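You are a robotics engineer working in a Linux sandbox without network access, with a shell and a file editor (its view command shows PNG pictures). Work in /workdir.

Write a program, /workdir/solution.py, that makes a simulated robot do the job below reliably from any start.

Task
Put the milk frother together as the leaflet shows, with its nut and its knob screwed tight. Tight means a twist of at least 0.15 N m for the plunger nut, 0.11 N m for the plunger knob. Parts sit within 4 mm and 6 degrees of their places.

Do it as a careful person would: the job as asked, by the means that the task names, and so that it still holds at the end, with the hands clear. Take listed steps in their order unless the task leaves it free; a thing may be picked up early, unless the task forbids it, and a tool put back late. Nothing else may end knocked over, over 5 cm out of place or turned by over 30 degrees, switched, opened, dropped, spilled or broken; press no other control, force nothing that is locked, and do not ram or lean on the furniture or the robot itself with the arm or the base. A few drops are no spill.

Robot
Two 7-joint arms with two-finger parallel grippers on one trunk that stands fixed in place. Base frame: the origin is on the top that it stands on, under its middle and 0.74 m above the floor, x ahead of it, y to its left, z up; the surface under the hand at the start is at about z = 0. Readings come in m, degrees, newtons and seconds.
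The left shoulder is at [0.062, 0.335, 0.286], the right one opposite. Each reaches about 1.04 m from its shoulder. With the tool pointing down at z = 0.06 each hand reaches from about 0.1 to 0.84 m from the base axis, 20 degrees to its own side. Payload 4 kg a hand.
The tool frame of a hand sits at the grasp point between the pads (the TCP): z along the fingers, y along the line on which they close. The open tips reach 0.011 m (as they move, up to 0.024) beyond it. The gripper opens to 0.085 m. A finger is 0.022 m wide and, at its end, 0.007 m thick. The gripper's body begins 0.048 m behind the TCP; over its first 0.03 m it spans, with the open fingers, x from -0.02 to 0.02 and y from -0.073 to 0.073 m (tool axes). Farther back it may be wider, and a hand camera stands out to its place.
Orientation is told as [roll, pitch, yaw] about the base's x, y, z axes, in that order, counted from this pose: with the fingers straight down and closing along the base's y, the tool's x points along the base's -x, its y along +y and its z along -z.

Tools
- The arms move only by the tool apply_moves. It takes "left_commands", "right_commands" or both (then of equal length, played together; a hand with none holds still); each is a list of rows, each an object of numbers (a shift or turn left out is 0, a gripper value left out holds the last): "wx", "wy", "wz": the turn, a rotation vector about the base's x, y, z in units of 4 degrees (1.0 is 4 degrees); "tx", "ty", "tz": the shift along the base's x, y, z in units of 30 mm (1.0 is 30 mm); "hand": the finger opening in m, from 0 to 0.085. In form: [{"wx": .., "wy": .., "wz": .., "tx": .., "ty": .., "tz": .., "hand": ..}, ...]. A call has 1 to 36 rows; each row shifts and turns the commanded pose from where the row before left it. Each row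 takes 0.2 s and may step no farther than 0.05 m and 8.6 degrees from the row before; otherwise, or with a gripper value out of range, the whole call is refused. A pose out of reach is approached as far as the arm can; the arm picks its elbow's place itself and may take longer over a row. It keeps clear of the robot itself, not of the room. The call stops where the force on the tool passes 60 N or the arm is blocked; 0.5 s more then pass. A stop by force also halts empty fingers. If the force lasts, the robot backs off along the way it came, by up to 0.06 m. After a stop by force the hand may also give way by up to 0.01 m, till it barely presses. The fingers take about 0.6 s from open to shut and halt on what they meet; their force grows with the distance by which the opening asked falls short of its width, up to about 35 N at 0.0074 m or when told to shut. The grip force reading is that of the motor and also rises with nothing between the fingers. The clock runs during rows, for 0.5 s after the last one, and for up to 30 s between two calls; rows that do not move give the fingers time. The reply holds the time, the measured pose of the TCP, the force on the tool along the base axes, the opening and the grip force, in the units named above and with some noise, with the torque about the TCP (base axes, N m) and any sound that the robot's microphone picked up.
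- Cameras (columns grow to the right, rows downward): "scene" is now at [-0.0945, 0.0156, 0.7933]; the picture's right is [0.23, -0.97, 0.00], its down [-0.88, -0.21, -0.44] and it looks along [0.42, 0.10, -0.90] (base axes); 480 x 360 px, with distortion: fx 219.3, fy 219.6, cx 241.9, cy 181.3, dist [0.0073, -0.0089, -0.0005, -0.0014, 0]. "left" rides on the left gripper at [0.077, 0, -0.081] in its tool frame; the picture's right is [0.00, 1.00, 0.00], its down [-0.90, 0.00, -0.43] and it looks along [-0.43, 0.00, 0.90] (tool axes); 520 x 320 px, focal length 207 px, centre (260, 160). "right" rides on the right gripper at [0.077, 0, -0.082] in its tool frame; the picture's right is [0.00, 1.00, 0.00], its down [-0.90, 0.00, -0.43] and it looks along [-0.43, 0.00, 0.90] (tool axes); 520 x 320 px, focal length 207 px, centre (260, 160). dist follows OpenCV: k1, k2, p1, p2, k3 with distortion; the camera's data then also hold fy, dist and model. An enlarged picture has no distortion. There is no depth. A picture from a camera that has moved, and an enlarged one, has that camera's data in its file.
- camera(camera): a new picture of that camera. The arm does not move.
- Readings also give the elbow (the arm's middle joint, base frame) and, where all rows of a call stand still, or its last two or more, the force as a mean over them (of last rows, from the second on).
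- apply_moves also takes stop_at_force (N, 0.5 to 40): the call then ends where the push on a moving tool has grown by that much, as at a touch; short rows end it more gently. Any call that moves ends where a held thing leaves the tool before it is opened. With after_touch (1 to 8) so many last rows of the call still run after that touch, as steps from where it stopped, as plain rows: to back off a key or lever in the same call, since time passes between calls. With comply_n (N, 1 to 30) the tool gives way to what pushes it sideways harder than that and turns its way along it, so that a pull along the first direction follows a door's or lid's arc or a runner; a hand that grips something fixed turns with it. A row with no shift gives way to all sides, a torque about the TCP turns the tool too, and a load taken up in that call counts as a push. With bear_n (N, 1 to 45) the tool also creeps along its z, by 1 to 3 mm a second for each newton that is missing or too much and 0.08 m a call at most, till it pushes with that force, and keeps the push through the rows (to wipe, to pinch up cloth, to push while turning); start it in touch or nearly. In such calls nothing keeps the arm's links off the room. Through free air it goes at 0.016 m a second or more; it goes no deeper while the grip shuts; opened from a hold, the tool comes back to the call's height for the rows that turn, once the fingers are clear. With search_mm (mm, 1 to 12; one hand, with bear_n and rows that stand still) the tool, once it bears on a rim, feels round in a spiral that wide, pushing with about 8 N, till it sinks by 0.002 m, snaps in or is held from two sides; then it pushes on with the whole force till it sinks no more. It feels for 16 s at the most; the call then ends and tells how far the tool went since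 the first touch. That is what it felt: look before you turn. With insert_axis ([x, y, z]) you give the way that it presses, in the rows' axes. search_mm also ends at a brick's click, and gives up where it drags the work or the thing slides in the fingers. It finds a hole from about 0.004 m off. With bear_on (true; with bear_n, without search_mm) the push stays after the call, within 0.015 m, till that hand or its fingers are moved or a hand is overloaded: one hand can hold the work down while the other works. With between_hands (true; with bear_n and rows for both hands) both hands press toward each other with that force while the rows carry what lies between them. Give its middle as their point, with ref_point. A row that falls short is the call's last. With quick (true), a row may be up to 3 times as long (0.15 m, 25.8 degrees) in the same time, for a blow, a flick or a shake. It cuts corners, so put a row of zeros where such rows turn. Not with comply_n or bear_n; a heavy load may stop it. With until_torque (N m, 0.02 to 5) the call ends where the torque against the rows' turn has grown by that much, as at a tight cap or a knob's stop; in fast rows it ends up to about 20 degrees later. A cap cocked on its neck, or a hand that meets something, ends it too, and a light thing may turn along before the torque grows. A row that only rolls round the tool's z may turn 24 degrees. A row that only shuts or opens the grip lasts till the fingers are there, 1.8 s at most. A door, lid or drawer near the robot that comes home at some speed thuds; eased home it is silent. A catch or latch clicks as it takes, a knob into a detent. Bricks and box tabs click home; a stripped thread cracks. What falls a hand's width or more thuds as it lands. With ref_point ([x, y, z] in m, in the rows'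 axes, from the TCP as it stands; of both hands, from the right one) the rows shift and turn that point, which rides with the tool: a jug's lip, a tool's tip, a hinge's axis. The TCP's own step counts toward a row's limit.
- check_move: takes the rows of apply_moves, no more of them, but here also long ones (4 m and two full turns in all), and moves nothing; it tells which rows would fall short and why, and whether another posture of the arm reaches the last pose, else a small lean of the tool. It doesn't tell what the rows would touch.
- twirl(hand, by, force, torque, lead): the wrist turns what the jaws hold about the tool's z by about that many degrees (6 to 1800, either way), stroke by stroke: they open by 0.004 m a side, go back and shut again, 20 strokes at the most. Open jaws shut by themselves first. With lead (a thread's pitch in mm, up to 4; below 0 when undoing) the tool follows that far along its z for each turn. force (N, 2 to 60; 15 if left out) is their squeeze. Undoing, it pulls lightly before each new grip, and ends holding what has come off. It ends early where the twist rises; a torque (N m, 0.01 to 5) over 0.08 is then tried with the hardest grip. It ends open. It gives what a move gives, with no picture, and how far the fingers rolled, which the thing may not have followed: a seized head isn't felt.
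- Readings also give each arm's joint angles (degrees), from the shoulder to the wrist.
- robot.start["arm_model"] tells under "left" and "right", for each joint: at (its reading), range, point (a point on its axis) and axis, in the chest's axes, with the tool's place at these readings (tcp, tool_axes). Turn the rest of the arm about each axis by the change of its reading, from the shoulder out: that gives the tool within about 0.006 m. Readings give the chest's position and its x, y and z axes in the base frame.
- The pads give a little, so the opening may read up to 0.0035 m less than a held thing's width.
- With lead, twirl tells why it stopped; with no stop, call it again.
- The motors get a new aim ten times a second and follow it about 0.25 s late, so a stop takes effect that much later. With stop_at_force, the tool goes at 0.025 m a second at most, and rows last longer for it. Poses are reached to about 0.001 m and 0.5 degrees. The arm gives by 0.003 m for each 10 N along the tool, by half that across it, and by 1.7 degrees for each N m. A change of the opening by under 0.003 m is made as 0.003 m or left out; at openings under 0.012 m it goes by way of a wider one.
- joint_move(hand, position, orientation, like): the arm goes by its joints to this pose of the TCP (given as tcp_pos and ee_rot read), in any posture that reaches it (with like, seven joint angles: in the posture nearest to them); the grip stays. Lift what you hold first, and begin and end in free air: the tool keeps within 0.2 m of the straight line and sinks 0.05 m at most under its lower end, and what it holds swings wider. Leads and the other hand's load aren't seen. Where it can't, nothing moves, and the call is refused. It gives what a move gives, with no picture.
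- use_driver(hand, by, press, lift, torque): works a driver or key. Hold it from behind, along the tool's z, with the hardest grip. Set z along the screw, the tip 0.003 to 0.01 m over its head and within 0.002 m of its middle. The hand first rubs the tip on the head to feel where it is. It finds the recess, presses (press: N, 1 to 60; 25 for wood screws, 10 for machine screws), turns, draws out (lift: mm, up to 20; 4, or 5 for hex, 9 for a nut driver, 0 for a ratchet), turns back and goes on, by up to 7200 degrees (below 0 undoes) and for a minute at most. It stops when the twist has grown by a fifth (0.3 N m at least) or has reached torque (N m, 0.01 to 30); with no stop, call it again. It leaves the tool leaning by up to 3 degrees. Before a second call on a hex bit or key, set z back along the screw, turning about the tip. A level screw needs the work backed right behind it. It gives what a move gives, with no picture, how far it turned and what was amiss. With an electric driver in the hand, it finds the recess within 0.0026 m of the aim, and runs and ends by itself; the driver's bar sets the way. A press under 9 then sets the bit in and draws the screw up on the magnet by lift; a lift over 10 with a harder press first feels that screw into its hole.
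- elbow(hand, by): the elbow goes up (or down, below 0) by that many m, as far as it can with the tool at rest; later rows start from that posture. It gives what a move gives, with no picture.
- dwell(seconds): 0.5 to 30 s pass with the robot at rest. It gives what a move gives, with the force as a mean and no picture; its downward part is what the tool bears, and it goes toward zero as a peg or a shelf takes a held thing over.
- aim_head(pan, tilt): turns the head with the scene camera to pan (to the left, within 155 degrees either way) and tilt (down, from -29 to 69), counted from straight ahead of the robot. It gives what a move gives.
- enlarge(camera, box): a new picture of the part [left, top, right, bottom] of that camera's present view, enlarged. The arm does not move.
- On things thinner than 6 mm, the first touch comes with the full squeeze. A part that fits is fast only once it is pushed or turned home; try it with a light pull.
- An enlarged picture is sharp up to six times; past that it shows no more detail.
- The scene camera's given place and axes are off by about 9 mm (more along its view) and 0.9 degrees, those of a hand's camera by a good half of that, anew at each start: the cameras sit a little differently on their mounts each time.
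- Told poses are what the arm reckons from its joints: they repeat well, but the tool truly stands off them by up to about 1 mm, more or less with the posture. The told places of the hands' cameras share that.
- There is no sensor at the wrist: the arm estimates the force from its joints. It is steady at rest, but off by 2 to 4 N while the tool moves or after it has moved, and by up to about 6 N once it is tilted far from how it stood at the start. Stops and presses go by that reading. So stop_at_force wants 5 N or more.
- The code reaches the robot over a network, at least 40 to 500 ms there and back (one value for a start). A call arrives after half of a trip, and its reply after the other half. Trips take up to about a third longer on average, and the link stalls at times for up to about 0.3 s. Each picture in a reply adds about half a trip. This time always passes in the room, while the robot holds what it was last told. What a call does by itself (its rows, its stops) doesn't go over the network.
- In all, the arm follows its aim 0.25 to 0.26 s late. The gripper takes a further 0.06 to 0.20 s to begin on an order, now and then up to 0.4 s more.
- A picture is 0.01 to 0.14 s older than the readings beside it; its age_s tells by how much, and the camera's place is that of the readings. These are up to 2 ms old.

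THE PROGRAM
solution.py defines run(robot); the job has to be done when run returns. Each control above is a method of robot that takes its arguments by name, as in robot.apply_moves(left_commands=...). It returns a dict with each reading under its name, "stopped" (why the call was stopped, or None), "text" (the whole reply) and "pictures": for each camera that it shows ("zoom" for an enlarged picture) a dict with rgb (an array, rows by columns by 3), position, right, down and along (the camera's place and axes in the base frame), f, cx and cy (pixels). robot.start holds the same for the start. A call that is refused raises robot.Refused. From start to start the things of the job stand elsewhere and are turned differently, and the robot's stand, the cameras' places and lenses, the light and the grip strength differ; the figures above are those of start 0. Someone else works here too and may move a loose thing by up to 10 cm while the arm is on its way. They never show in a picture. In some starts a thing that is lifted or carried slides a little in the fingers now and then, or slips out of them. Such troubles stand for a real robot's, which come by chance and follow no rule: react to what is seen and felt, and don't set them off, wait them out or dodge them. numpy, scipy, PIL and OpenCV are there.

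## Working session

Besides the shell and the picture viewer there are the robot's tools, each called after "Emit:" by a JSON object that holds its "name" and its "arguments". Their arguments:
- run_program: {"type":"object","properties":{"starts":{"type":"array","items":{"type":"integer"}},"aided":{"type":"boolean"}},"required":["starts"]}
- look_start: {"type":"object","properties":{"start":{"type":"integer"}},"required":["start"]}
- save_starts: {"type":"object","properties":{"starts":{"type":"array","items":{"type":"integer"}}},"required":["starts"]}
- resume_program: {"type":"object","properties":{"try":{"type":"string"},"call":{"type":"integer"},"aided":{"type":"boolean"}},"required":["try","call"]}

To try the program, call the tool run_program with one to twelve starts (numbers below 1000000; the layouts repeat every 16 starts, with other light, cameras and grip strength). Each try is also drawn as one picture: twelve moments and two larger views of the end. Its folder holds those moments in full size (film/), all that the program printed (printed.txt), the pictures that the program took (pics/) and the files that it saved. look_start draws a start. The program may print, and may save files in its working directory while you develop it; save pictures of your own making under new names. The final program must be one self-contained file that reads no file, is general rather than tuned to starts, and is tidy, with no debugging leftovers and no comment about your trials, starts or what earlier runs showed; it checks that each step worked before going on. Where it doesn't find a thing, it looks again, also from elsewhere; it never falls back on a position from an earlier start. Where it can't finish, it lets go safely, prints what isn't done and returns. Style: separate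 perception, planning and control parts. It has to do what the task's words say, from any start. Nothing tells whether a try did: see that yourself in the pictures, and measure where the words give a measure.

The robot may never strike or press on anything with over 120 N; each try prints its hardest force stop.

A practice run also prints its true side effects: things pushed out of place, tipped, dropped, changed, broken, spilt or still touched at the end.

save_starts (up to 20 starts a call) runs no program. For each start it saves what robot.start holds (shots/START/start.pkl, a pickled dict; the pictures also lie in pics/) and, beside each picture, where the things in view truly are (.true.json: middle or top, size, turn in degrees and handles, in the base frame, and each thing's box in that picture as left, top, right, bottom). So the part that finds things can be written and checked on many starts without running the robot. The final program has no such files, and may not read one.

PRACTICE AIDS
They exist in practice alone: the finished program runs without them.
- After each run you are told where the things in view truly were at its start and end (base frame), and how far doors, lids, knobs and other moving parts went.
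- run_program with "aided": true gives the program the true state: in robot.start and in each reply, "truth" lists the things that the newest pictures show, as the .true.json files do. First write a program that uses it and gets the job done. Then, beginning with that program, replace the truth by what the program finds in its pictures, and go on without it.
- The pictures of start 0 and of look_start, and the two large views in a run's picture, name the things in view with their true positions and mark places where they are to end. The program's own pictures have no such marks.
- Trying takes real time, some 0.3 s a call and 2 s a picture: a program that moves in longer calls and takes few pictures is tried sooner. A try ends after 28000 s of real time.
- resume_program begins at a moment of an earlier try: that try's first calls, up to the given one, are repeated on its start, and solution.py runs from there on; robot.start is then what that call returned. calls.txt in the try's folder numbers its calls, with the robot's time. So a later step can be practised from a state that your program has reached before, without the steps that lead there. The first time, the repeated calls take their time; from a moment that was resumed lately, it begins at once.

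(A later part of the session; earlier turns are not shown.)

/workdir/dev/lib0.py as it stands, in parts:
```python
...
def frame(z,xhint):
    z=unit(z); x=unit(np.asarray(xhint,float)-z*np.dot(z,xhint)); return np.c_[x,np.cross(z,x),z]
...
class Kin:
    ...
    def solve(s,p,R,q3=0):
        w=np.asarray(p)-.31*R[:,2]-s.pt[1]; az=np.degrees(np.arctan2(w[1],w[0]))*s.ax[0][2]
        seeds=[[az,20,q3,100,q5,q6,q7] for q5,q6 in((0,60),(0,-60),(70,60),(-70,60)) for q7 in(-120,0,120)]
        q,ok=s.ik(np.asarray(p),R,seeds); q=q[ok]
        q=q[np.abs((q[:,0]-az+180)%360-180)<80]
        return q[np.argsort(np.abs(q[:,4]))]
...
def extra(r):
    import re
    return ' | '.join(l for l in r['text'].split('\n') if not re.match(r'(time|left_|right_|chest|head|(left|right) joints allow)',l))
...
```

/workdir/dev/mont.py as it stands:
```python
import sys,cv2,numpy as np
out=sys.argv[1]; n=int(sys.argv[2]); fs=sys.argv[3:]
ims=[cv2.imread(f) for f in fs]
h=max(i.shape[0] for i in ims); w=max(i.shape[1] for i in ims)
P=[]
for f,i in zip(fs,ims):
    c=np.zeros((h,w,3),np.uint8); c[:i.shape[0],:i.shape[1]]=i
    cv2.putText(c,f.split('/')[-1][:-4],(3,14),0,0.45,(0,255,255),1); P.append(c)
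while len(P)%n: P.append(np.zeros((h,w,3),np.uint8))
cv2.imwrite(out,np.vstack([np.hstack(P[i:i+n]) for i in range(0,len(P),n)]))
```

View /workdir/dev/m.png

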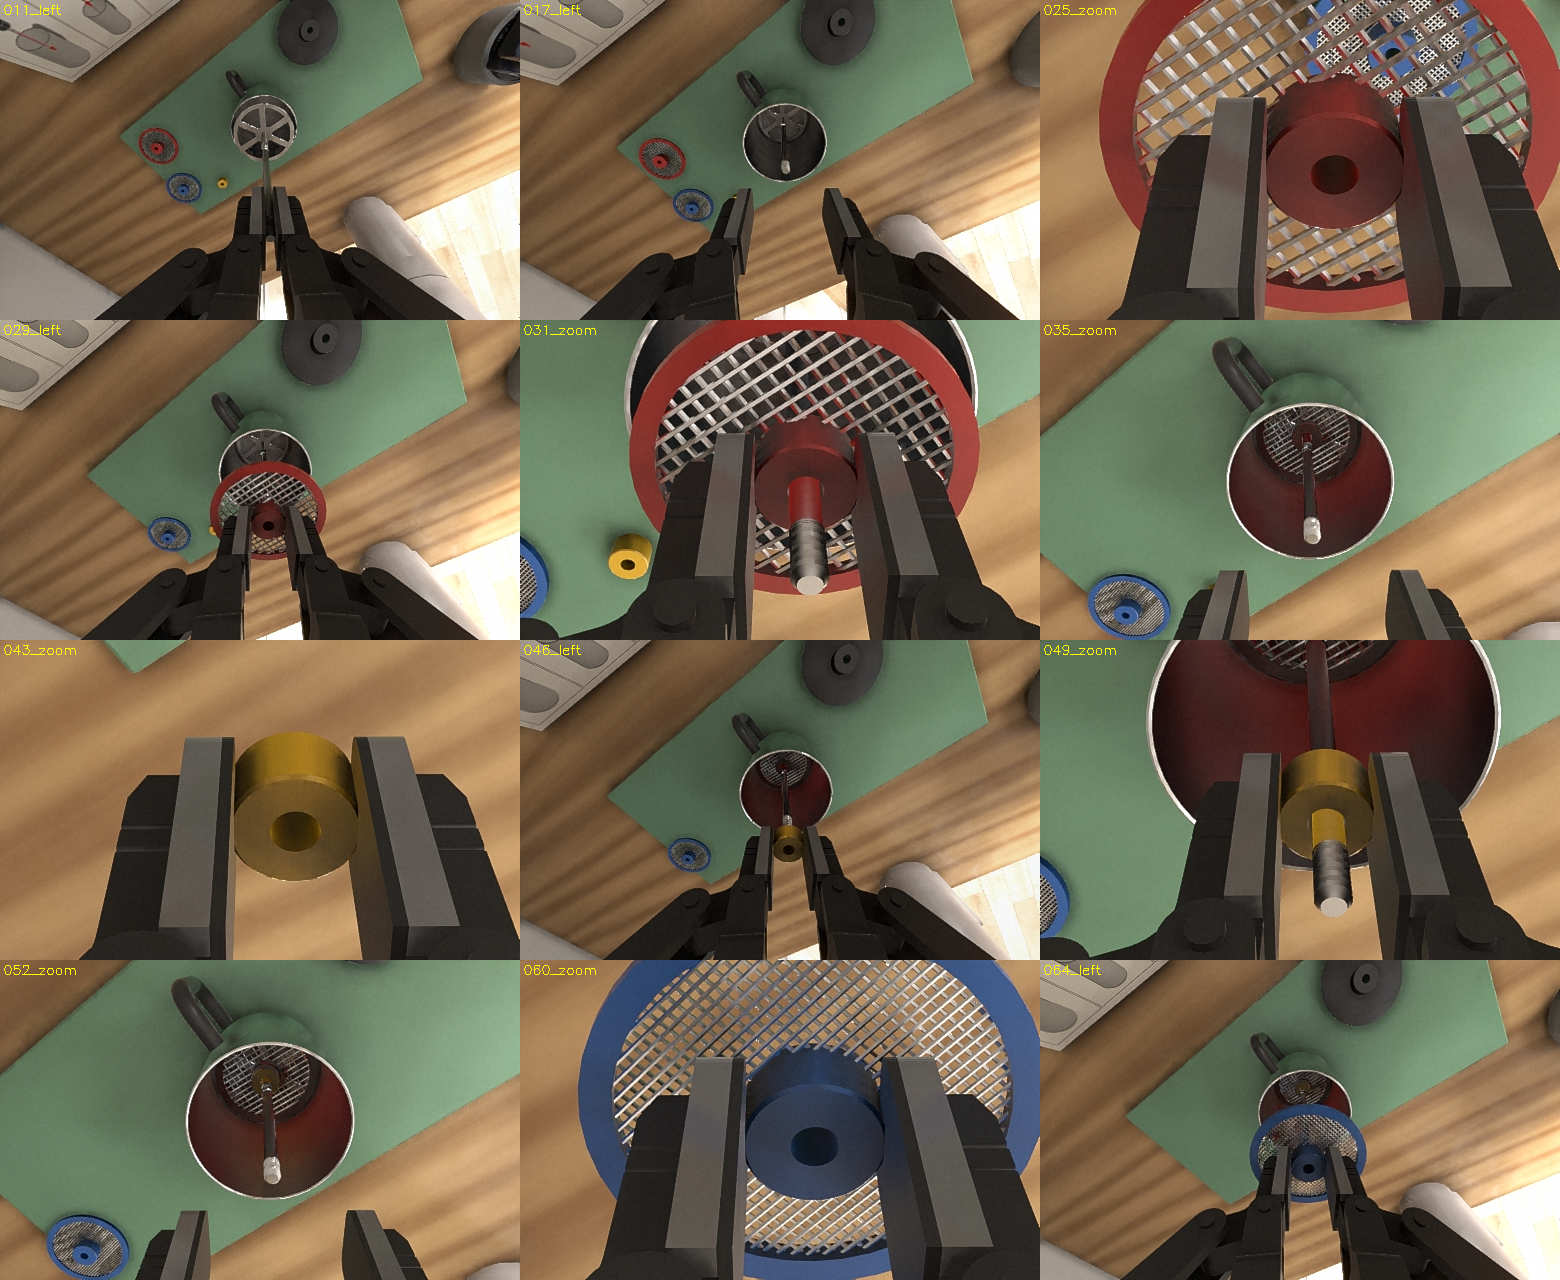

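```bash
cd /workdir; python dev/mont.py dev/m.png 4 runs/004_start1/pics/01[1-8]*.png runs/005_start1/pics/0{06,07,12,17,22,27,32}_zoom.png runs/007_start4/pics/0{78,84,87}_zoom.png
```

```text
(no output)
```

View /workdir/dev/m.png

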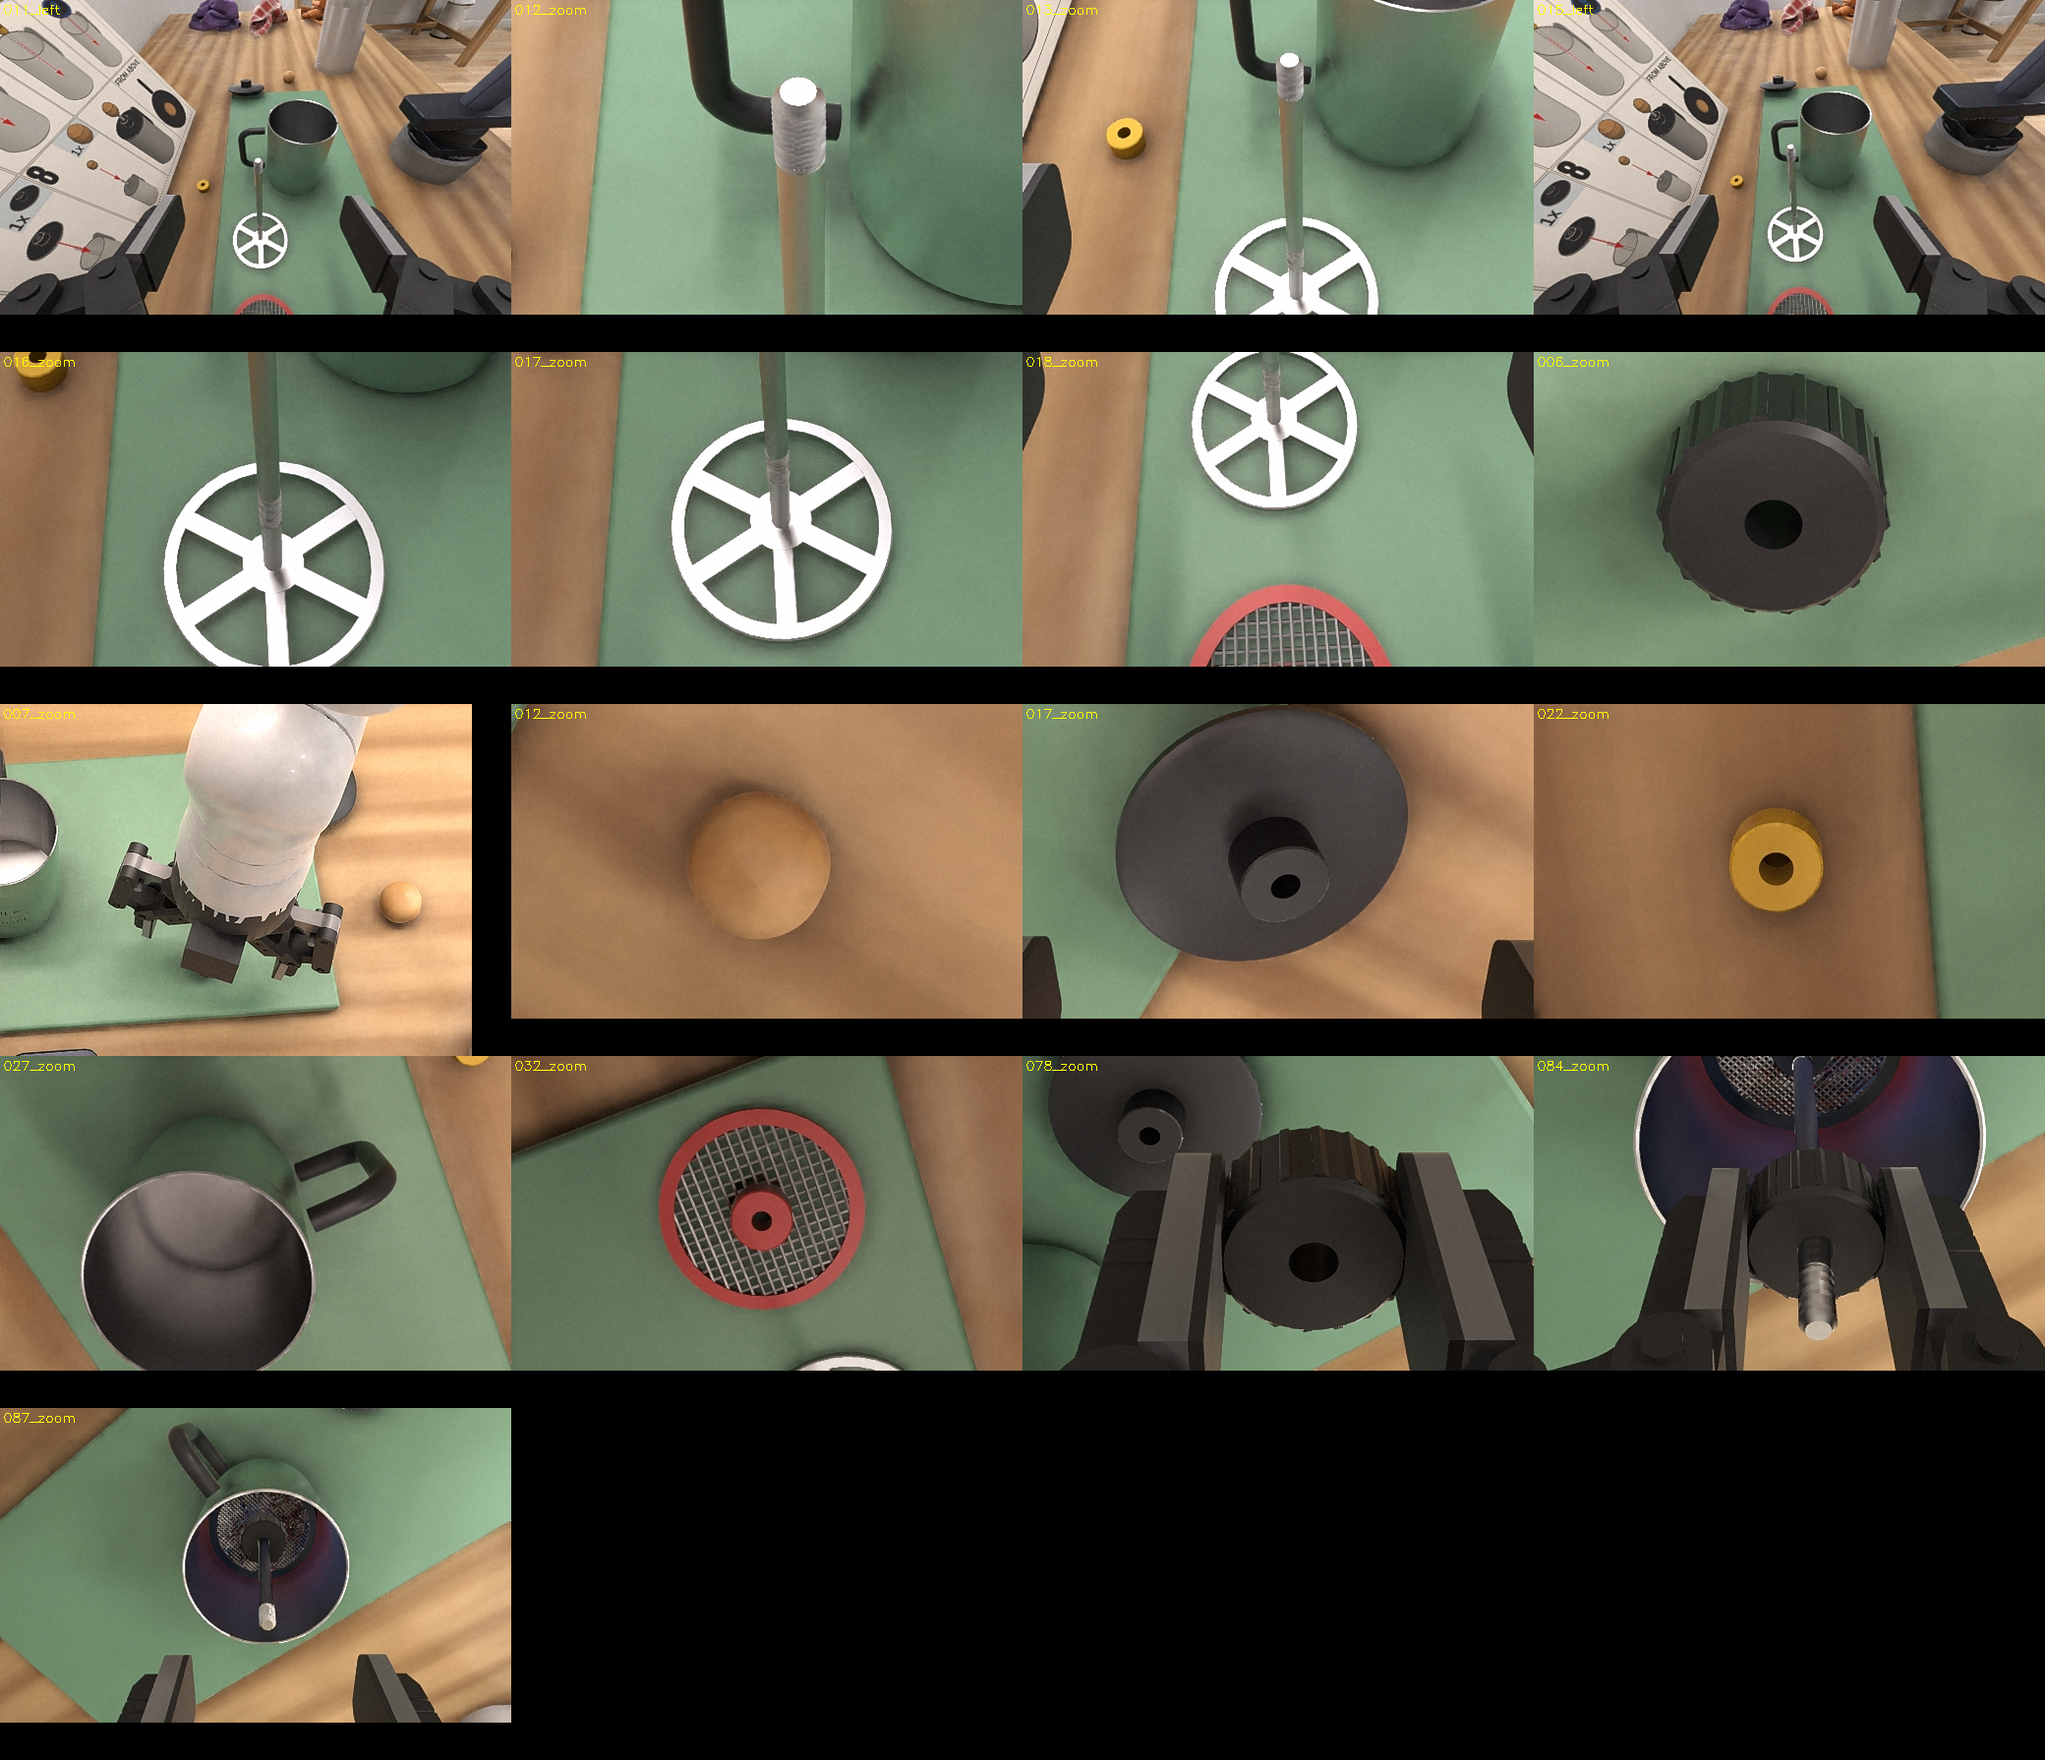

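```bash
mkdir -p /workdir/src && cd /workdir && cat > src/a_geometry.py <<'EOF'
"""Put a milk frother together as its leaflet shows.

Order of work: plunger into the jug; coarse sieve, spacer, fine sieve and nut onto its rod; the nut
screwed tight (for this the plunger comes out of the jug and goes back in); lid; knob screwed tight.

The file has five parts: geometry, perception, planning, control and the job itself.
Lengths are in metres, angles in degrees and forces in newtons. A pose is a 4 x 4 matrix in the
base frame. Functions on poses and points take whole arrays of them.
"""
from dataclasses import dataclass

import cv2
import numpy as np
from scipy.optimize import least_squares
from scipy.spatial import ConvexHull
from scipy.spatial.transform import Rotation

# ======================================================================================
# Geometry
# ======================================================================================

UP = np.array([0.0, 0.0, 1.0])
FLAT = np.array([1.0, 1.0, 0.0])
TOOL_DOWN = np.diag([-1.0, 1.0, -1.0])


class Trouble(Exception):
    """A step did not work."""


def length(v):
    return np.linalg.norm(v, axis=-1)


def unit(v):
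    v = np.asarray(v, float)
    return v / (length(v)[..., None] + 1e-12)


def dot(a, b):
    return np.sum(a * b, axis=-1)


def angle(a, b):
    return np.degrees(np.arccos(np.clip(dot(unit(a), unit(b)), -1, 1)))


def heading(azimuth):
    a = np.radians(azimuth)
    return np.stack([np.cos(a), np.sin(a), np.zeros_like(a)], -1)


def rotation(vector):
    """Rotation matrices from rotation vectors in degrees."""
    vector = np.asarray(vector, float)
    matrices = Rotation.from_rotvec(vector.reshape(-1, 3), degrees=True).as_matrix()
    return matrices.reshape(vector.shape + (3,))


def turn_between(start, end):
    """Rotation vectors, in degrees and base axes, that take one orientation to another."""
    change = end[..., :3, :3] @ np.swapaxes(start[..., :3, :3], -1, -2)
    vectors = Rotation.from_matrix(change.reshape(-1, 3, 3)).as_rotvec(degrees=True)
    return vectors.reshape(change.shape[:-1])


def axes(z, x_hint):
    """Orientation with the given z axis and its x axis as near to the hint as may be."""
    z = unit(z)
    x = unit(x_hint - z * dot(z, x_hint)[..., None])
    return np.stack(np.broadcast_arrays(x, np.cross(z, x), z), -1)


def axes_round(z):
    """Some orientation with the given z axis."""
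    return axes(z, np.eye(3)[np.argmin(np.abs(z))])


def pose(position, orientation):
    position = np.asarray(position, float)
    result = np.zeros(np.broadcast_shapes(position.shape[:-1], orientation.shape[:-2]) + (4, 4))
    result[..., :3, :3], result[..., :3, 3], result[..., 3, 3] = orientation, position, 1
    return result


def origin(poses):
    return poses[..., :3, 3]


def carry(poses, points):
    """Base-frame places of points that are given in the frame of each pose."""
    return np.asarray(points) @ np.swapaxes(poses[..., :3, :3], -1, -2) + origin(poses)[..., None, :]


def shifted(poses, shift):
    return pose(origin(poses) + shift, poses[..., :3, :3])


def backed(poses, distance):
    """Tool poses drawn back along the fingers."""
    return shifted(poses, -distance * poses[..., :3, 2])


def turned(poses, vector, pivot):
    spin = rotation(vector)
    lever = (spin @ (origin(poses) - pivot)[..., None])[..., 0]
    return pose(pivot + lever, spin @ poses[..., :3, :3])


def between(start, end, count):
    """Evenly spaced poses after `start` up to `end`, along a new axis before the matrices."""
    share = np.arange(1, count + 1)[:, None] / count
    positions = origin(start)[..., None, :] + share * (origin(end) - origin(start))[..., None, :]
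    spin = rotation(share * turn_between(start, end)[..., None, :])
    return pose(positions, spin @ start[..., None, :3, :3])


def route(*stations, step=0.03, turn=8.0):
    """Poses in short steps through the stations, the first station included."""
    stations = np.broadcast_arrays(*stations)
    legs = [stations[0][..., None, :, :]]
    for start, end in zip(stations, stations[1:]):
        steps = max(length(origin(end) - origin(start)).max() / step,
                    length(turn_between(start, end)).max() / turn)
        legs.append(between(start, end, max(1, int(np.ceil(steps)))))
    return np.concatenate(legs, -3)


EOF
python - <<'EOF'
import pickle,json
d=pickle.load(open('/workdir/shots/0/start.pkl','rb'))
print({k:(v if k not in('pictures','arm_model','text') else '...') for k,v in d.items()})
print({k:(v if k!='rgb' else v.shape) for k,v in d['pictures']['left'].items()})
print(d['arm_model'])
print(open('/workdir/runs/007_start4/pics/025_zoom.json').read())
EOF
```

```text
{'stopped': None, 'text': '...', 'time': 0.0, 'left_tcp_pos': [0.418, 0.4322, 0.3726], 'left_ee_rot': [0.0, -0.1, 0.0], 'left_wrist_force': [0.0, 0.0, 0.0], 'left_torque': [0.0, 0.0, 0.0], 'left_opening': 0.0851, 'left_grip_force': 0.1, 'left_joint angles': [22.4, 9.0, 46.5, 87.0, -6.6, 86.6, -155.9], 'left_elbow': [0.1281, 0.31, 0.7009], 'right_tcp_pos': [0.3703, 0.0646, 0.3163], 'right_ee_rot': [0.0, 0.0, 0.0], 'right_wrist_force': [0.0, 0.0, 0.0], 'right_torque': [0.0, 0.0, 0.0], 'right_opening': 0.0851, 'right_grip_force': 0.0, 'right_joint angles': [51.9, 26.8, 0.5, 69.7, -0.2, 83.5, 128.5], 'right_elbow': [0.1811, -0.1838, 0.661], 'chest position': [0.0001, -0.0, 0.2857], 'chest axes': [[1.0, 0.0, 0.0], [0.0, 1.0, 0.0], [0.0, 0.0, 1.0]], 'head pan, tilt': [13.4, 64.1], 'pictures':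 '...', 'arm_model': '...'}
{'position': array([0.3416, 0.4322, 0.4536]), 'right': array([-4.e-04,  1.e+00, -3.e-04]), 'down': array([9.008e-01, 5.000e-04, 4.344e-01]), 'along': array([ 4.344e-01, -1.000e-04, -9.008e-01]), 'f': 206.8, 'cx': 260.0, 'cy': 160.0, 'age_s': 0.028, 'rgb': (320, 520, 3)}
{'left': {'at': [22.4, 9.03, 46.51, 87.03, -6.59, 86.61, -155.88], 'range': [[-175.0, 175.0], [-126.0, 126.0], [-175.0, 175.0], [2.0, 145.0], [-175.0, 175.0], [-117.0, 117.0], [-175.0, 175.0]], 'point': [[0.06, 0.33, -0.1283], [0.062, 0.335, 0.0], [0.095, 0.3283, 0.2078], [0.1281, 0.3099, 0.4149], [0.3206, 0.3891, 0.4023], [0.4172, 0.4322, 0.3963], [0.4176, 0.4321, 0.2288]], 'axis': [[0.0, 0.0, -1.0], [0.3811, 0.9245, 0.0], [0.1451, -0.0598, 0.9876], [-0.4001, 0.9094, 0.1139], [0.9112, 0.4081, -0.0568], [-0.4088, 0.9126, -0.0008], [0.0024, 0.0002, -1.0]], 'slides': [False, False, False, False, False, False, False], 'tcp': [0.418, 0.4321, 0.0868], 'tool_axes': [[-1.0, -0.0001, -0.0024], [-0.0001, 1.0, 0.0002], [0.0024, 0.0002, -1.0]]}, 'right': {'at': [51.92, 26.8, 0.47, 69.7, -0.23, 83.52, 128.54], 'range': [[-175.0, 175.0], [-126.0, 126.0], [-175.0, 175.0], [2.0, 145.0], [-175.0, 175.0], [-117.0, 117.0], [-175.0, 175.0]], 'point': [[0.06, -0.33, -0.1283], [0.0642, -0.3333, 0.0], [0.1278, -0.2626, 0.1878], [0.1813, -0.184, 0.3756], [0.3052, -0.018, 0.352], [0.3707, 0.0645, 0.34], [0.3704, 0.0646, 0.1725]], 'axis': [[0.0, 0.0, 1.0], [-0.7872, 0.6168, 0.0], [-0.2781, -0.3549, -0.8926], [-0.7826, 0.6225, -0.0037], [-0.6188, -0.7774, 0.1133], [-0.7824, 0.6228, 0.0003], [0.0004, 0.0001, 1.0]], 'slides': [False, False, False, False, False, False, False], 'tcp': [0.3704, 0.0646, 0.0305], 'tool_axes': [[-1.0, -0.0004, 0.0004], [-0.0004, 1.0, -0.0001], [-0.0004, -0.0001, -1.0]]}}
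{"position": [0.496, 0.1672, 0.3013], "right": [-0.9858, -0.1676, 0.0012], "down": [-0.1511, 0.8913, 0.4276], "along": [-0.0727, 0.4213, -0.904], "f": 827.3, "cx": 260.4, "cy": -8.8, "age_s": 0.053}
```

```bash
cd /workdir && cat > src/b_parts.py <<'EOF'
# The parts. Each has its own frame: the origin in the middle of its underside, z along its bore.

JUG, PLUNGER, COARSE, SPACER = 'jug', 'plunger', 'coarse sieve', 'spacer'
FINE, NUT, LID, KNOB = 'fine sieve', 'nut', 'lid', 'knob'


@dataclass(frozen=True)
class Part:
    colour: str
    drums: tuple            # cylinders that make it up: radius, bottom, top
    grip: float = 0.0       # height of the middle of the stretch that the pads take
    reach: float = 0.0      # how far the fingertips may go below that
    width: float = 0.0      # its width there
    reversible: bool = False

    @property
    def radius(self):
        return max(drum[0] for drum in self.drums)

    @property
    def height(self):
        return max(drum[2] for drum in self.drums)


SIEVE_DRUMS = ((0.034, 0, 0.004), (0.010, 0.004, 0.011))
PARTS = {
    JUG: Part('steel', ((0.039, 0, 0.105),)),
    PLUNGER: Part('steel', ((0.033, 0, 0.004), (0.003, 0.004, 0.150)), 0.136, 0.014, 0.006),
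    COARSE: Part('red', SIEVE_DRUMS, 0.0075, 0.0025, 0.020),
    SPACER: Part('yellow', ((0.009, 0, 0.011),), 0.0055, 0.0035, 0.018, reversible=True),
    FINE: Part('blue', SIEVE_DRUMS, 0.0075, 0.0025, 0.020),
    NUT: Part('black', ((0.013, 0, 0.014),), 0.007, 0.0045, 0.0255, reversible=True),
    LID: Part('black', ((0.036, 0, 0.008), (0.041, 0.008, 0.011), (0.011, 0.011, 0.027)),
              0.021, 0.0055, 0.022),
    KNOB: Part('wood', ((0.015, 0, 0.026),), 0.011, 0.008, 0.030),
}
BOARD_TOP = 0.010
JUG_FLOOR = 0.004
HANDLE = (0.056, 0.022, 0.015, 0.100)       # distance from the jug's axis, radius, bottom, top


EOF
cat > src/d_planning.py <<'EOF'
# ======================================================================================
# Planning
# ======================================================================================

FINGERTIP = 0.024           # beyond the TCP, with the fingers nearly shut
PAD_HALF_WIDTH = 0.011
TRAVEL_HEIGHT = 0.25
JOINT_SPEED = 17.0
IMPOSSIBLE = 500.0          # plans are costed in seconds; this much rules one out
MAST = [(0, 0, 0.02, 0.06), (0, 0, 0.06, 0.055)] + [
    (-0.125 * (z - 0.1), 0, z, 0.035) for z in np.arange(0.1, 0.85, 0.04)]


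def hand_balls(opening):
    """Balls (x, y, z, radius in the tool frame) that fill the hand and wrist, fingertips first."""
    y = opening / 2
    tips = [(x, s * (y + 0.005), 0.016, 0.008) for x in (-0.004, 0.004) for s in (-1, 1)]
    fingers = [(0, s * (y + out), z, radius) for s in (-1, 1)
               for out, z, radius in ((0.007, -0.002, 0.012), (0.016, -0.025, 0.017))]
    body = [(0, across, -0.062, 0.022) for across in (-0.052, -0.026, 0, 0.026, 0.052)]
    camera = [(0.078, 0, -0.092, 0.024)] + [(0.055, s, -0.15, 0.024) for s in (-0.025, 0.025)]
    wrist = [(0, 0, -0.108, 0.042)] + [(0, 0, -z, 0.048) for z in (0.15, 0.19, 0.23, 0.27, 0.31)]
    return np.array(tips + fingers + body + camera + wrist)


def balls_at(poses, balls):
    centres = carry(poses, balls[:, :3])
    return np.concatenate([centres, np.broadcast_to(balls[:, 3:], centres.shape[:-1] + (1,))], -1)


def gap(balls, others):
    """Least distance between two sets of balls."""
    a, b = balls[..., :, None, :], others[..., None, :, :]
    return (length(a[..., :3] - b[..., :3]) - a[..., 3] - b[..., 3]).min((-1, -2))


def shortfall(room, wanted, least=0.0):
    """The cost of having less room than is wanted."""
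    share = np.clip((wanted - room) / (wanted - least), 0, None)
    return 20 * share ** 2 + IMPOSSIBLE * (share > 1)


def outside_box(excess):
    """Signed distance to a box or drum, from how far a point is beyond each pair of its faces."""
    return length(np.maximum(excess, 0)) + np.minimum(excess.max(-1), 0)


class Chain:
    """The kinematics of one arm."""

    def __init__(self, start, side):
        model = start['arm_model'][side]
        chest = pose(start['chest position'], np.array(start['chest axes']).T)
        self.at, self.limits = np.array(model['at']), np.array(model['range'])
        self.points = carry(chest, model['point'])
        self.axes = unit(model['axis']) @ chest[:3, :3].T
        self.tool = chest @ pose(model['tcp'], np.array(model['tool_axes']).T)
        self.foot = self.points[0] * FLAT

    def forward(self, joints):
        """Tool poses, joint places and joint axes for these joint angles."""
        spins = rotation((joints - self.at)[..., None] * self.axes)
        steps = pose(self.points - (spins @ self.points[..., None])[..., 0], spins)
        link, points, directions = np.eye(4), [], []
        for index in range(7):
            link = link @ steps[..., index, :, :]
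            points.append(link[..., :3, :3] @ self.points[index] + origin(link))
            directions.append(link[..., :3, :3] @ self.axes[index])
        return link @ self.tool, np.stack(points, -2), np.stack(directions, -2)

    def inverse(self, targets, joints, rounds, moving=1.0):
        """The least change of the moving joints that reaches the targets, and whether it does."""
        for _ in range(rounds):
            tools, points, directions = self.forward(joints)
            miss = np.concatenate([origin(targets) - origin(tools),
                                   0.3 * np.radians(turn_between(tools, targets))], -1)
            sweep = np.cross(directions, origin(tools)[..., None, :] - points)
            effect = np.swapaxes(np.concatenate([sweep, 0.3 * directions], -1), -1, -2) * moving
            back = np.swapaxes(effect, -1, -2)
            step = (back @ np.linalg.solve(effect @ back + 1e-4 * np.eye(6), miss[..., None]))[..., 0]
            joints = joints + np.degrees(step) / np.maximum(1, 2 * np.abs(step).max(-1, keepdims=True))
        return joints, length(miss) < 0.002

    def postures(self, targets, swivels):
        """Elbow-up postures that reach the targets, each with the index of its target."""
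        wrists = origin(backed(targets, 0.31)) - self.foot
        bearings = np.degrees(np.arctan2(wrists[:, 1], wrists[:, 0])) * self.axes[0, 2]
        seeds = np.array([(-swivel, 20, swivel, 100, 0, bend, roll)
                          for swivel in swivels for bend in (60, -50) for roll in (-90, 90)], float)
        index = np.repeat(np.arange(len(targets)), len(seeds))
        joints = np.tile(seeds, (len(targets), 1))
        joints[:, 0] += bearings[index]
        joints, reached = self.inverse(targets[index], joints, 20, np.array([1, 1, 0, 1, 1, 1, 1]))
        joints = (joints + 180) % 360 - 180
        good = reached & (self.slack(joints) > 0) & (np.abs(joints[:, 0]) < 150)
        _, first = np.unique(np.c_[index, np.round(joints / 5)][good], axis=0, return_index=True)
        return joints[good][first], index[good][first]

    def follow(self, routes, joints):
        """The postures that the arm goes through along each route, and whether it gets through."""
        path, through = [], True
        for stage in range(routes.shape[-3]):
            joints, reached = self.inverse(routes[..., stage, :, :], joints, 3)
            path.append(joints)
            through = through & reached
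        return np.stack(path, -2), through

    def slack(self, joints):
        """Degrees left to the nearest joint limit, straight elbow or straight wrist."""
        limits = np.minimum(joints - self.limits[:, 0], self.limits[:, 1] - joints).min(-1)
        return np.minimum(limits, np.minimum(joints[..., 3] - 12, np.abs(joints[..., 5]) - 8))

    def balls(self, joints, hand):
        """Balls that fill the hand, the forearm and the upper arm."""
        tools, points, _ = self.forward(joints)
        shoulder, elbow, wrist = points[..., 1, :], points[..., 3, :], points[..., 5, :]
        links = [end + share * (elbow - end) for end in (wrist, shoulder) for share in np.linspace(0.15, 1, 6)]
        links = np.stack(links, -2)
        links = np.concatenate([links, np.full(links.shape[:-1] + (1,), 0.055)], -1)
        return np.concatenate([balls_at(tools, hand), links], -2)


class Scene:
    """What is known of the table: the loose things, the board and the big things at the back."""

    def __init__(self, robot_places):
        self.things = {}
        self.board = None
        self.clutter = None
        self.open_places = list(robot_places)

    def off_board(self, points):
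        """Signed distance to the board's outline, positive beside it."""
        local = (points - origin(self.board.place)) @ self.board.place[:3, :2]
        return outside_box(np.abs(local) - self.board.half_size)

    def ground(self, point):
        return BOARD_TOP if self.off_board(point) < 0 else 0.0

    def room_to_things(self, balls, ignore=()):
        points, room = balls[..., :3], np.ones(balls.shape[:-1])
        for name, place in self.things.items():
            if name in ignore:
                continue
            drums = [(0, *drum) for drum in PARTS[name].drums] + [HANDLE] * (name == JUG)
            local = (points - origin(place)) @ place[:3, :3]
            for offset, radius, bottom, top in drums:
                excess = np.stack([np.hypot(local[..., 0] - offset, local[..., 1]) - radius,
                                   np.abs(local[..., 2] - (bottom + top) / 2) - (top - bottom) / 2], -1)
                room = np.minimum(room, outside_box(excess))
        return (room - balls[..., 3]).min(-1)

    def room_to_clutter(self, balls):
        """The leaflet, and whatever else hides much of the table, is taken to lean back from its foot."""
        if self.clutter is None:
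            return np.ones(balls.shape[:-2])
        height = balls[..., 2]
        room = np.maximum(0.56 * height - 0.83 * self.clutter.at(balls), height - 0.28)
        return (room - balls[..., 3]).min(-1)

    def room_to_walls(self, balls):
        """The space between places that are known to be open holds no wall."""
        places = self.open_places + [origin(place) for place in self.things.values()]
        if self.board is not None:
            places = places + list(self.board.corners(margin=0.1))
        sides = ConvexHull(np.array(places)[:, :2]).equations
        return -(balls[..., :2] @ sides[:, :2].T + sides[:, 2]).max((-1, -2))

    def risk(self, balls, ignore=()):
        """The cost of passing through these sets of balls, one path for each leading index."""
        above = balls[..., 4:, :]
        cost = shortfall(self.room_to_things(balls, ignore).min(-1), 0.02, -0.002)
        cost += shortfall((above[..., 2] - above[..., 3]).min((-1, -2)), 0.012, -0.002)
        cost += shortfall(self.room_to_clutter(above).min(-1), 0.03, -0.015)
        cost += shortfall(gap(balls, np.array(MAST)).min(-1), 0.03, -0.005)
        return cost + shortfall(self.room_to_walls(balls).min(-1), -0.04, -0.12)


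@dataclass
class Plan:
    side: str
    choice: int             # which of the routes offered
    route: np.ndarray
    joints: np.ndarray      # the postures along it
    swept: np.ndarray       # balls that cover the arm on its way there and along the route
    cost: float


def plan_route(scene, chain, side, joints, routes, costs, hand, ignore=(), swivels=(0,), extra=None):
    """The cheapest of the routes for an arm that first goes by its joints to the route's start."""
    costs = costs + scene.risk(balls_at(routes, hand), ignore)
    costs += shortfall(length((origin(routes) - chain.foot) * FLAT).min(-1), 0.12, 0.09)
    short = np.argsort(costs)[:150]
    short = short[costs[short] < IMPOSSIBLE]
    starts, index = chain.postures(routes[short, 0], swivels) if len(short) else ([], [])
    if not len(index):
        return None
    index = short[index]
    paths, through = chain.follow(routes[index], starts)
    transfers = joints + np.linspace(0, 1, 10)[1:, None] * (starts - joints)[:, None]
    swept = chain.balls(np.concatenate([transfers, paths], 1), hand)
    totals = (costs[index] + scene.risk(swept, ignore) + IMPOSSIBLE * ~through
              + shortfall(chain.slack(paths).min(-1), 14, 2)
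              + np.abs(starts - joints).max(-1) / JOINT_SPEED + np.abs(starts[:, 2]) / 30)
    if extra is not None:
        totals += extra(swept)
    best = np.argmin(totals)
    if totals[best] >= IMPOSSIBLE:
        return None
    return Plan(side, index[best], routes[index[best]], paths[best], swept[best].reshape(-1, 4), totals[best])


def spun_round(tool, pivot, step=15):
    """The tool pose at every turn about the vertical through the pivot."""
    return turned(tool, np.arange(0, 360, step)[:, None] * UP, pivot)


def rest_poses(chain):
    """Poses, high up and near the arm's own foot, where it can wait."""
    outward = np.sign(chain.foot[1])
    places = [chain.foot + reach * heading(outward * bearing) + height * UP
              for bearing in (-50, -30, -10, 15, 35) for reach in (0.27, 0.36) for height in (0.42, 0.55)]
    return np.concatenate([spun_round(pose(place, TOOL_DOWN), place, 60) for place in places])


def grasps(part, place, floor):
    """Tool poses that take a part across its axis, and how far each leans from that axis."""
    axis = place[:3, 2]
    level = np.cross(UP, axis) if abs(axis[2]) < 0.9999 else np.array([0.0, 1.0, 0.0])
    facing = axes(-axis, np.cross(axis, level))
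    spin, lean = (grid.ravel() for grid in np.meshgrid(np.arange(0, 360, 15), np.arange(-180, 180, 5)))
    frames = facing @ rotation(spin[:, None] * UP) @ rotation(lean[:, None] * [0, 1, 0])
    x, y, z = np.moveaxis(frames, -1, 0)
    lean = np.minimum(np.abs(lean), 180 - np.abs(lean)) if part.reversible else np.abs(lean)

    # A slanted pad takes the part nearer to its low corner, which stays off the floor and the disc.
    centre = origin(place) + part.grip * axis
    aside = np.clip(x[:, 2] * 0.012, -0.006, 0.006)
    sag = (PAD_HALF_WIDTH - np.abs(aside)) * np.abs(x[:, 2]) + (part.width / 2 + 0.012) * np.abs(y[:, 2])
    reach = np.minimum(np.maximum(part.reach, 0.0001 * lean),
                       (centre[2] - floor - 0.0015 - sag) / np.maximum(-z[:, 2], 0.1))
    if len(part.drums) > 1 and part.height < 0.1:
        slant = np.radians(np.minimum(lean, 80))
        reach = np.minimum(reach, (part.reach - PAD_HALF_WIDTH * np.sin(slant)) / np.cos(slant))
    tools = pose(centre + aside[:, None] * x + (reach - FINGERTIP)[:, None] * z, frames)
    usable = (angle(z, -UP) < 68) & (reach > min(part.reach, 0.003) - 0.0035) & ((lean > 25) | (lean % 10 == 0))
    return tools[usable], lean[usable], (part.reach - reach)[usable]


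EOF
cat > src/e_control.py <<'EOF'
# ======================================================================================
# Control
# ======================================================================================

ROWS_PER_CALL = 36
SHUT = 0.0


class Link:
    """The robot, with its latest readings."""

    def __init__(self, robot):
        self.robot = robot
        self.readings = dict(robot.start)

    def call(self, control, **arguments):
        try:
            reply = getattr(self.robot, control)(**arguments)
        except self.robot.Refused as refusal:
            raise Trouble(f'{control} was refused: {refusal}') from None
        self.readings.update(reply)
        return reply


def rows_along(poses):
    """Rows for apply_moves that step from each pose to the next."""
    steps = np.c_[np.diff(origin(poses), axis=0) / 0.03, turn_between(poses[:-1], poses[1:]) / 4]
    return [dict(zip(('tx', 'ty', 'tz', 'wx', 'wy', 'wz'), map(float, step))) for step in steps]


class Arm:
    """One arm with its gripper and hand camera."""

    def __init__(self, link, side):
        self.link, self.side = link, side
        self.chain = Chain(link.readings, side)
        self.mount = np.eye(4)          # the camera's true pose in the frame of its told pose
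        self.calibrated = False

    def reading(self, name):
        return np.array(self.link.readings[f'{self.side}_{name}'], float)

    @property
    def pose(self):
        turn = Rotation.from_euler('xyz', self.reading('ee_rot'), degrees=True).as_matrix()
        return pose(self.reading('tcp_pos'), turn @ TOOL_DOWN)

    @property
    def joints(self):
        return self.reading('joint angles')

    @property
    def opening(self):
        return float(self.reading('opening'))

    @property
    def upthrust(self):
        return float(self.reading('wrist_force')[2])

    def balls(self):
        return self.chain.balls(self.joints, hand_balls(self.opening))

    def play(self, rows, **options):
        """Run the rows; tell why they were stopped, if they were."""
        for first in range(0, len(rows), ROWS_PER_CALL):
            commands = {f'{self.side}_commands': rows[first:first + ROWS_PER_CALL]}
            stopped = self.link.call('apply_moves', **commands, **options)['stopped']
            if stopped:
                return stopped
        return None

    def go(self, *stations, step=0.035, opening=None):
        """Go in straight lines through free air."""
        rows = rows_along(route(self.pose, *stations, step=step))
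        if opening is not None:
            rows[0]['hand'] = opening
        stopped = self.play(rows + [{}])
        if stopped or length(origin(self.pose) - origin(stations[-1])) > 0.008:
            raise Trouble(f'the {self.side} arm did not get there: {stopped}')

    def settle(self, target, step=0.02):
        """Go to a pose in free air, and take out what error is left."""
        self.go(target, step=step)
        if length(origin(self.pose) - origin(target)) > 0.0004:
            self.go(target)

    def swing(self, joints, target):
        """Go by the joints to a pose, in the given posture."""
        if np.abs(joints - self.joints).max() < 3:
            return self.go(target)
        turn = Rotation.from_matrix(target[:3, :3] @ TOOL_DOWN).as_euler('xyz', degrees=True)
        stopped = self.link.call('joint_move', hand=self.side, position=origin(target).tolist(),
                                 orientation=turn.tolist(), like=joints.tolist())['stopped']
        if stopped:
            raise Trouble(f'the {self.side} arm was stopped: {stopped}')
        return None

    def grip(self, opening):
        self.play([{'hand': opening}])

    def look(self, point=None, span=None):
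        return take_picture(self.link, self.side, self.pose @ HAND_CAMERA, self.mount, point, span)


EOF
cat > src/c0_view.py <<'EOF'
# ======================================================================================
# Perception
# ======================================================================================


class View:
    """A picture with its camera."""

    def __init__(self, picture, mount=np.eye(4)):
        frame = axes(picture['along'], picture['right'])
        self.told = pose(picture['position'], frame)
        self.camera = self.told @ mount
        self.rgb = np.asarray(picture['rgb'], np.float32)
        self.focal, self.centre = picture['f'], np.array([picture['cx'], picture['cy']])
        self.size = np.array(self.rgb.shape[1::-1])

    @property
    def eye(self):
        return origin(self.camera)

    def project(self, points):
        local = (points - self.eye) @ self.camera[:3, :3]
        return self.centre + self.focal * local[..., :2] / np.maximum(local[..., 2:], 1e-3)


EOF
```

```text
(no output)
```

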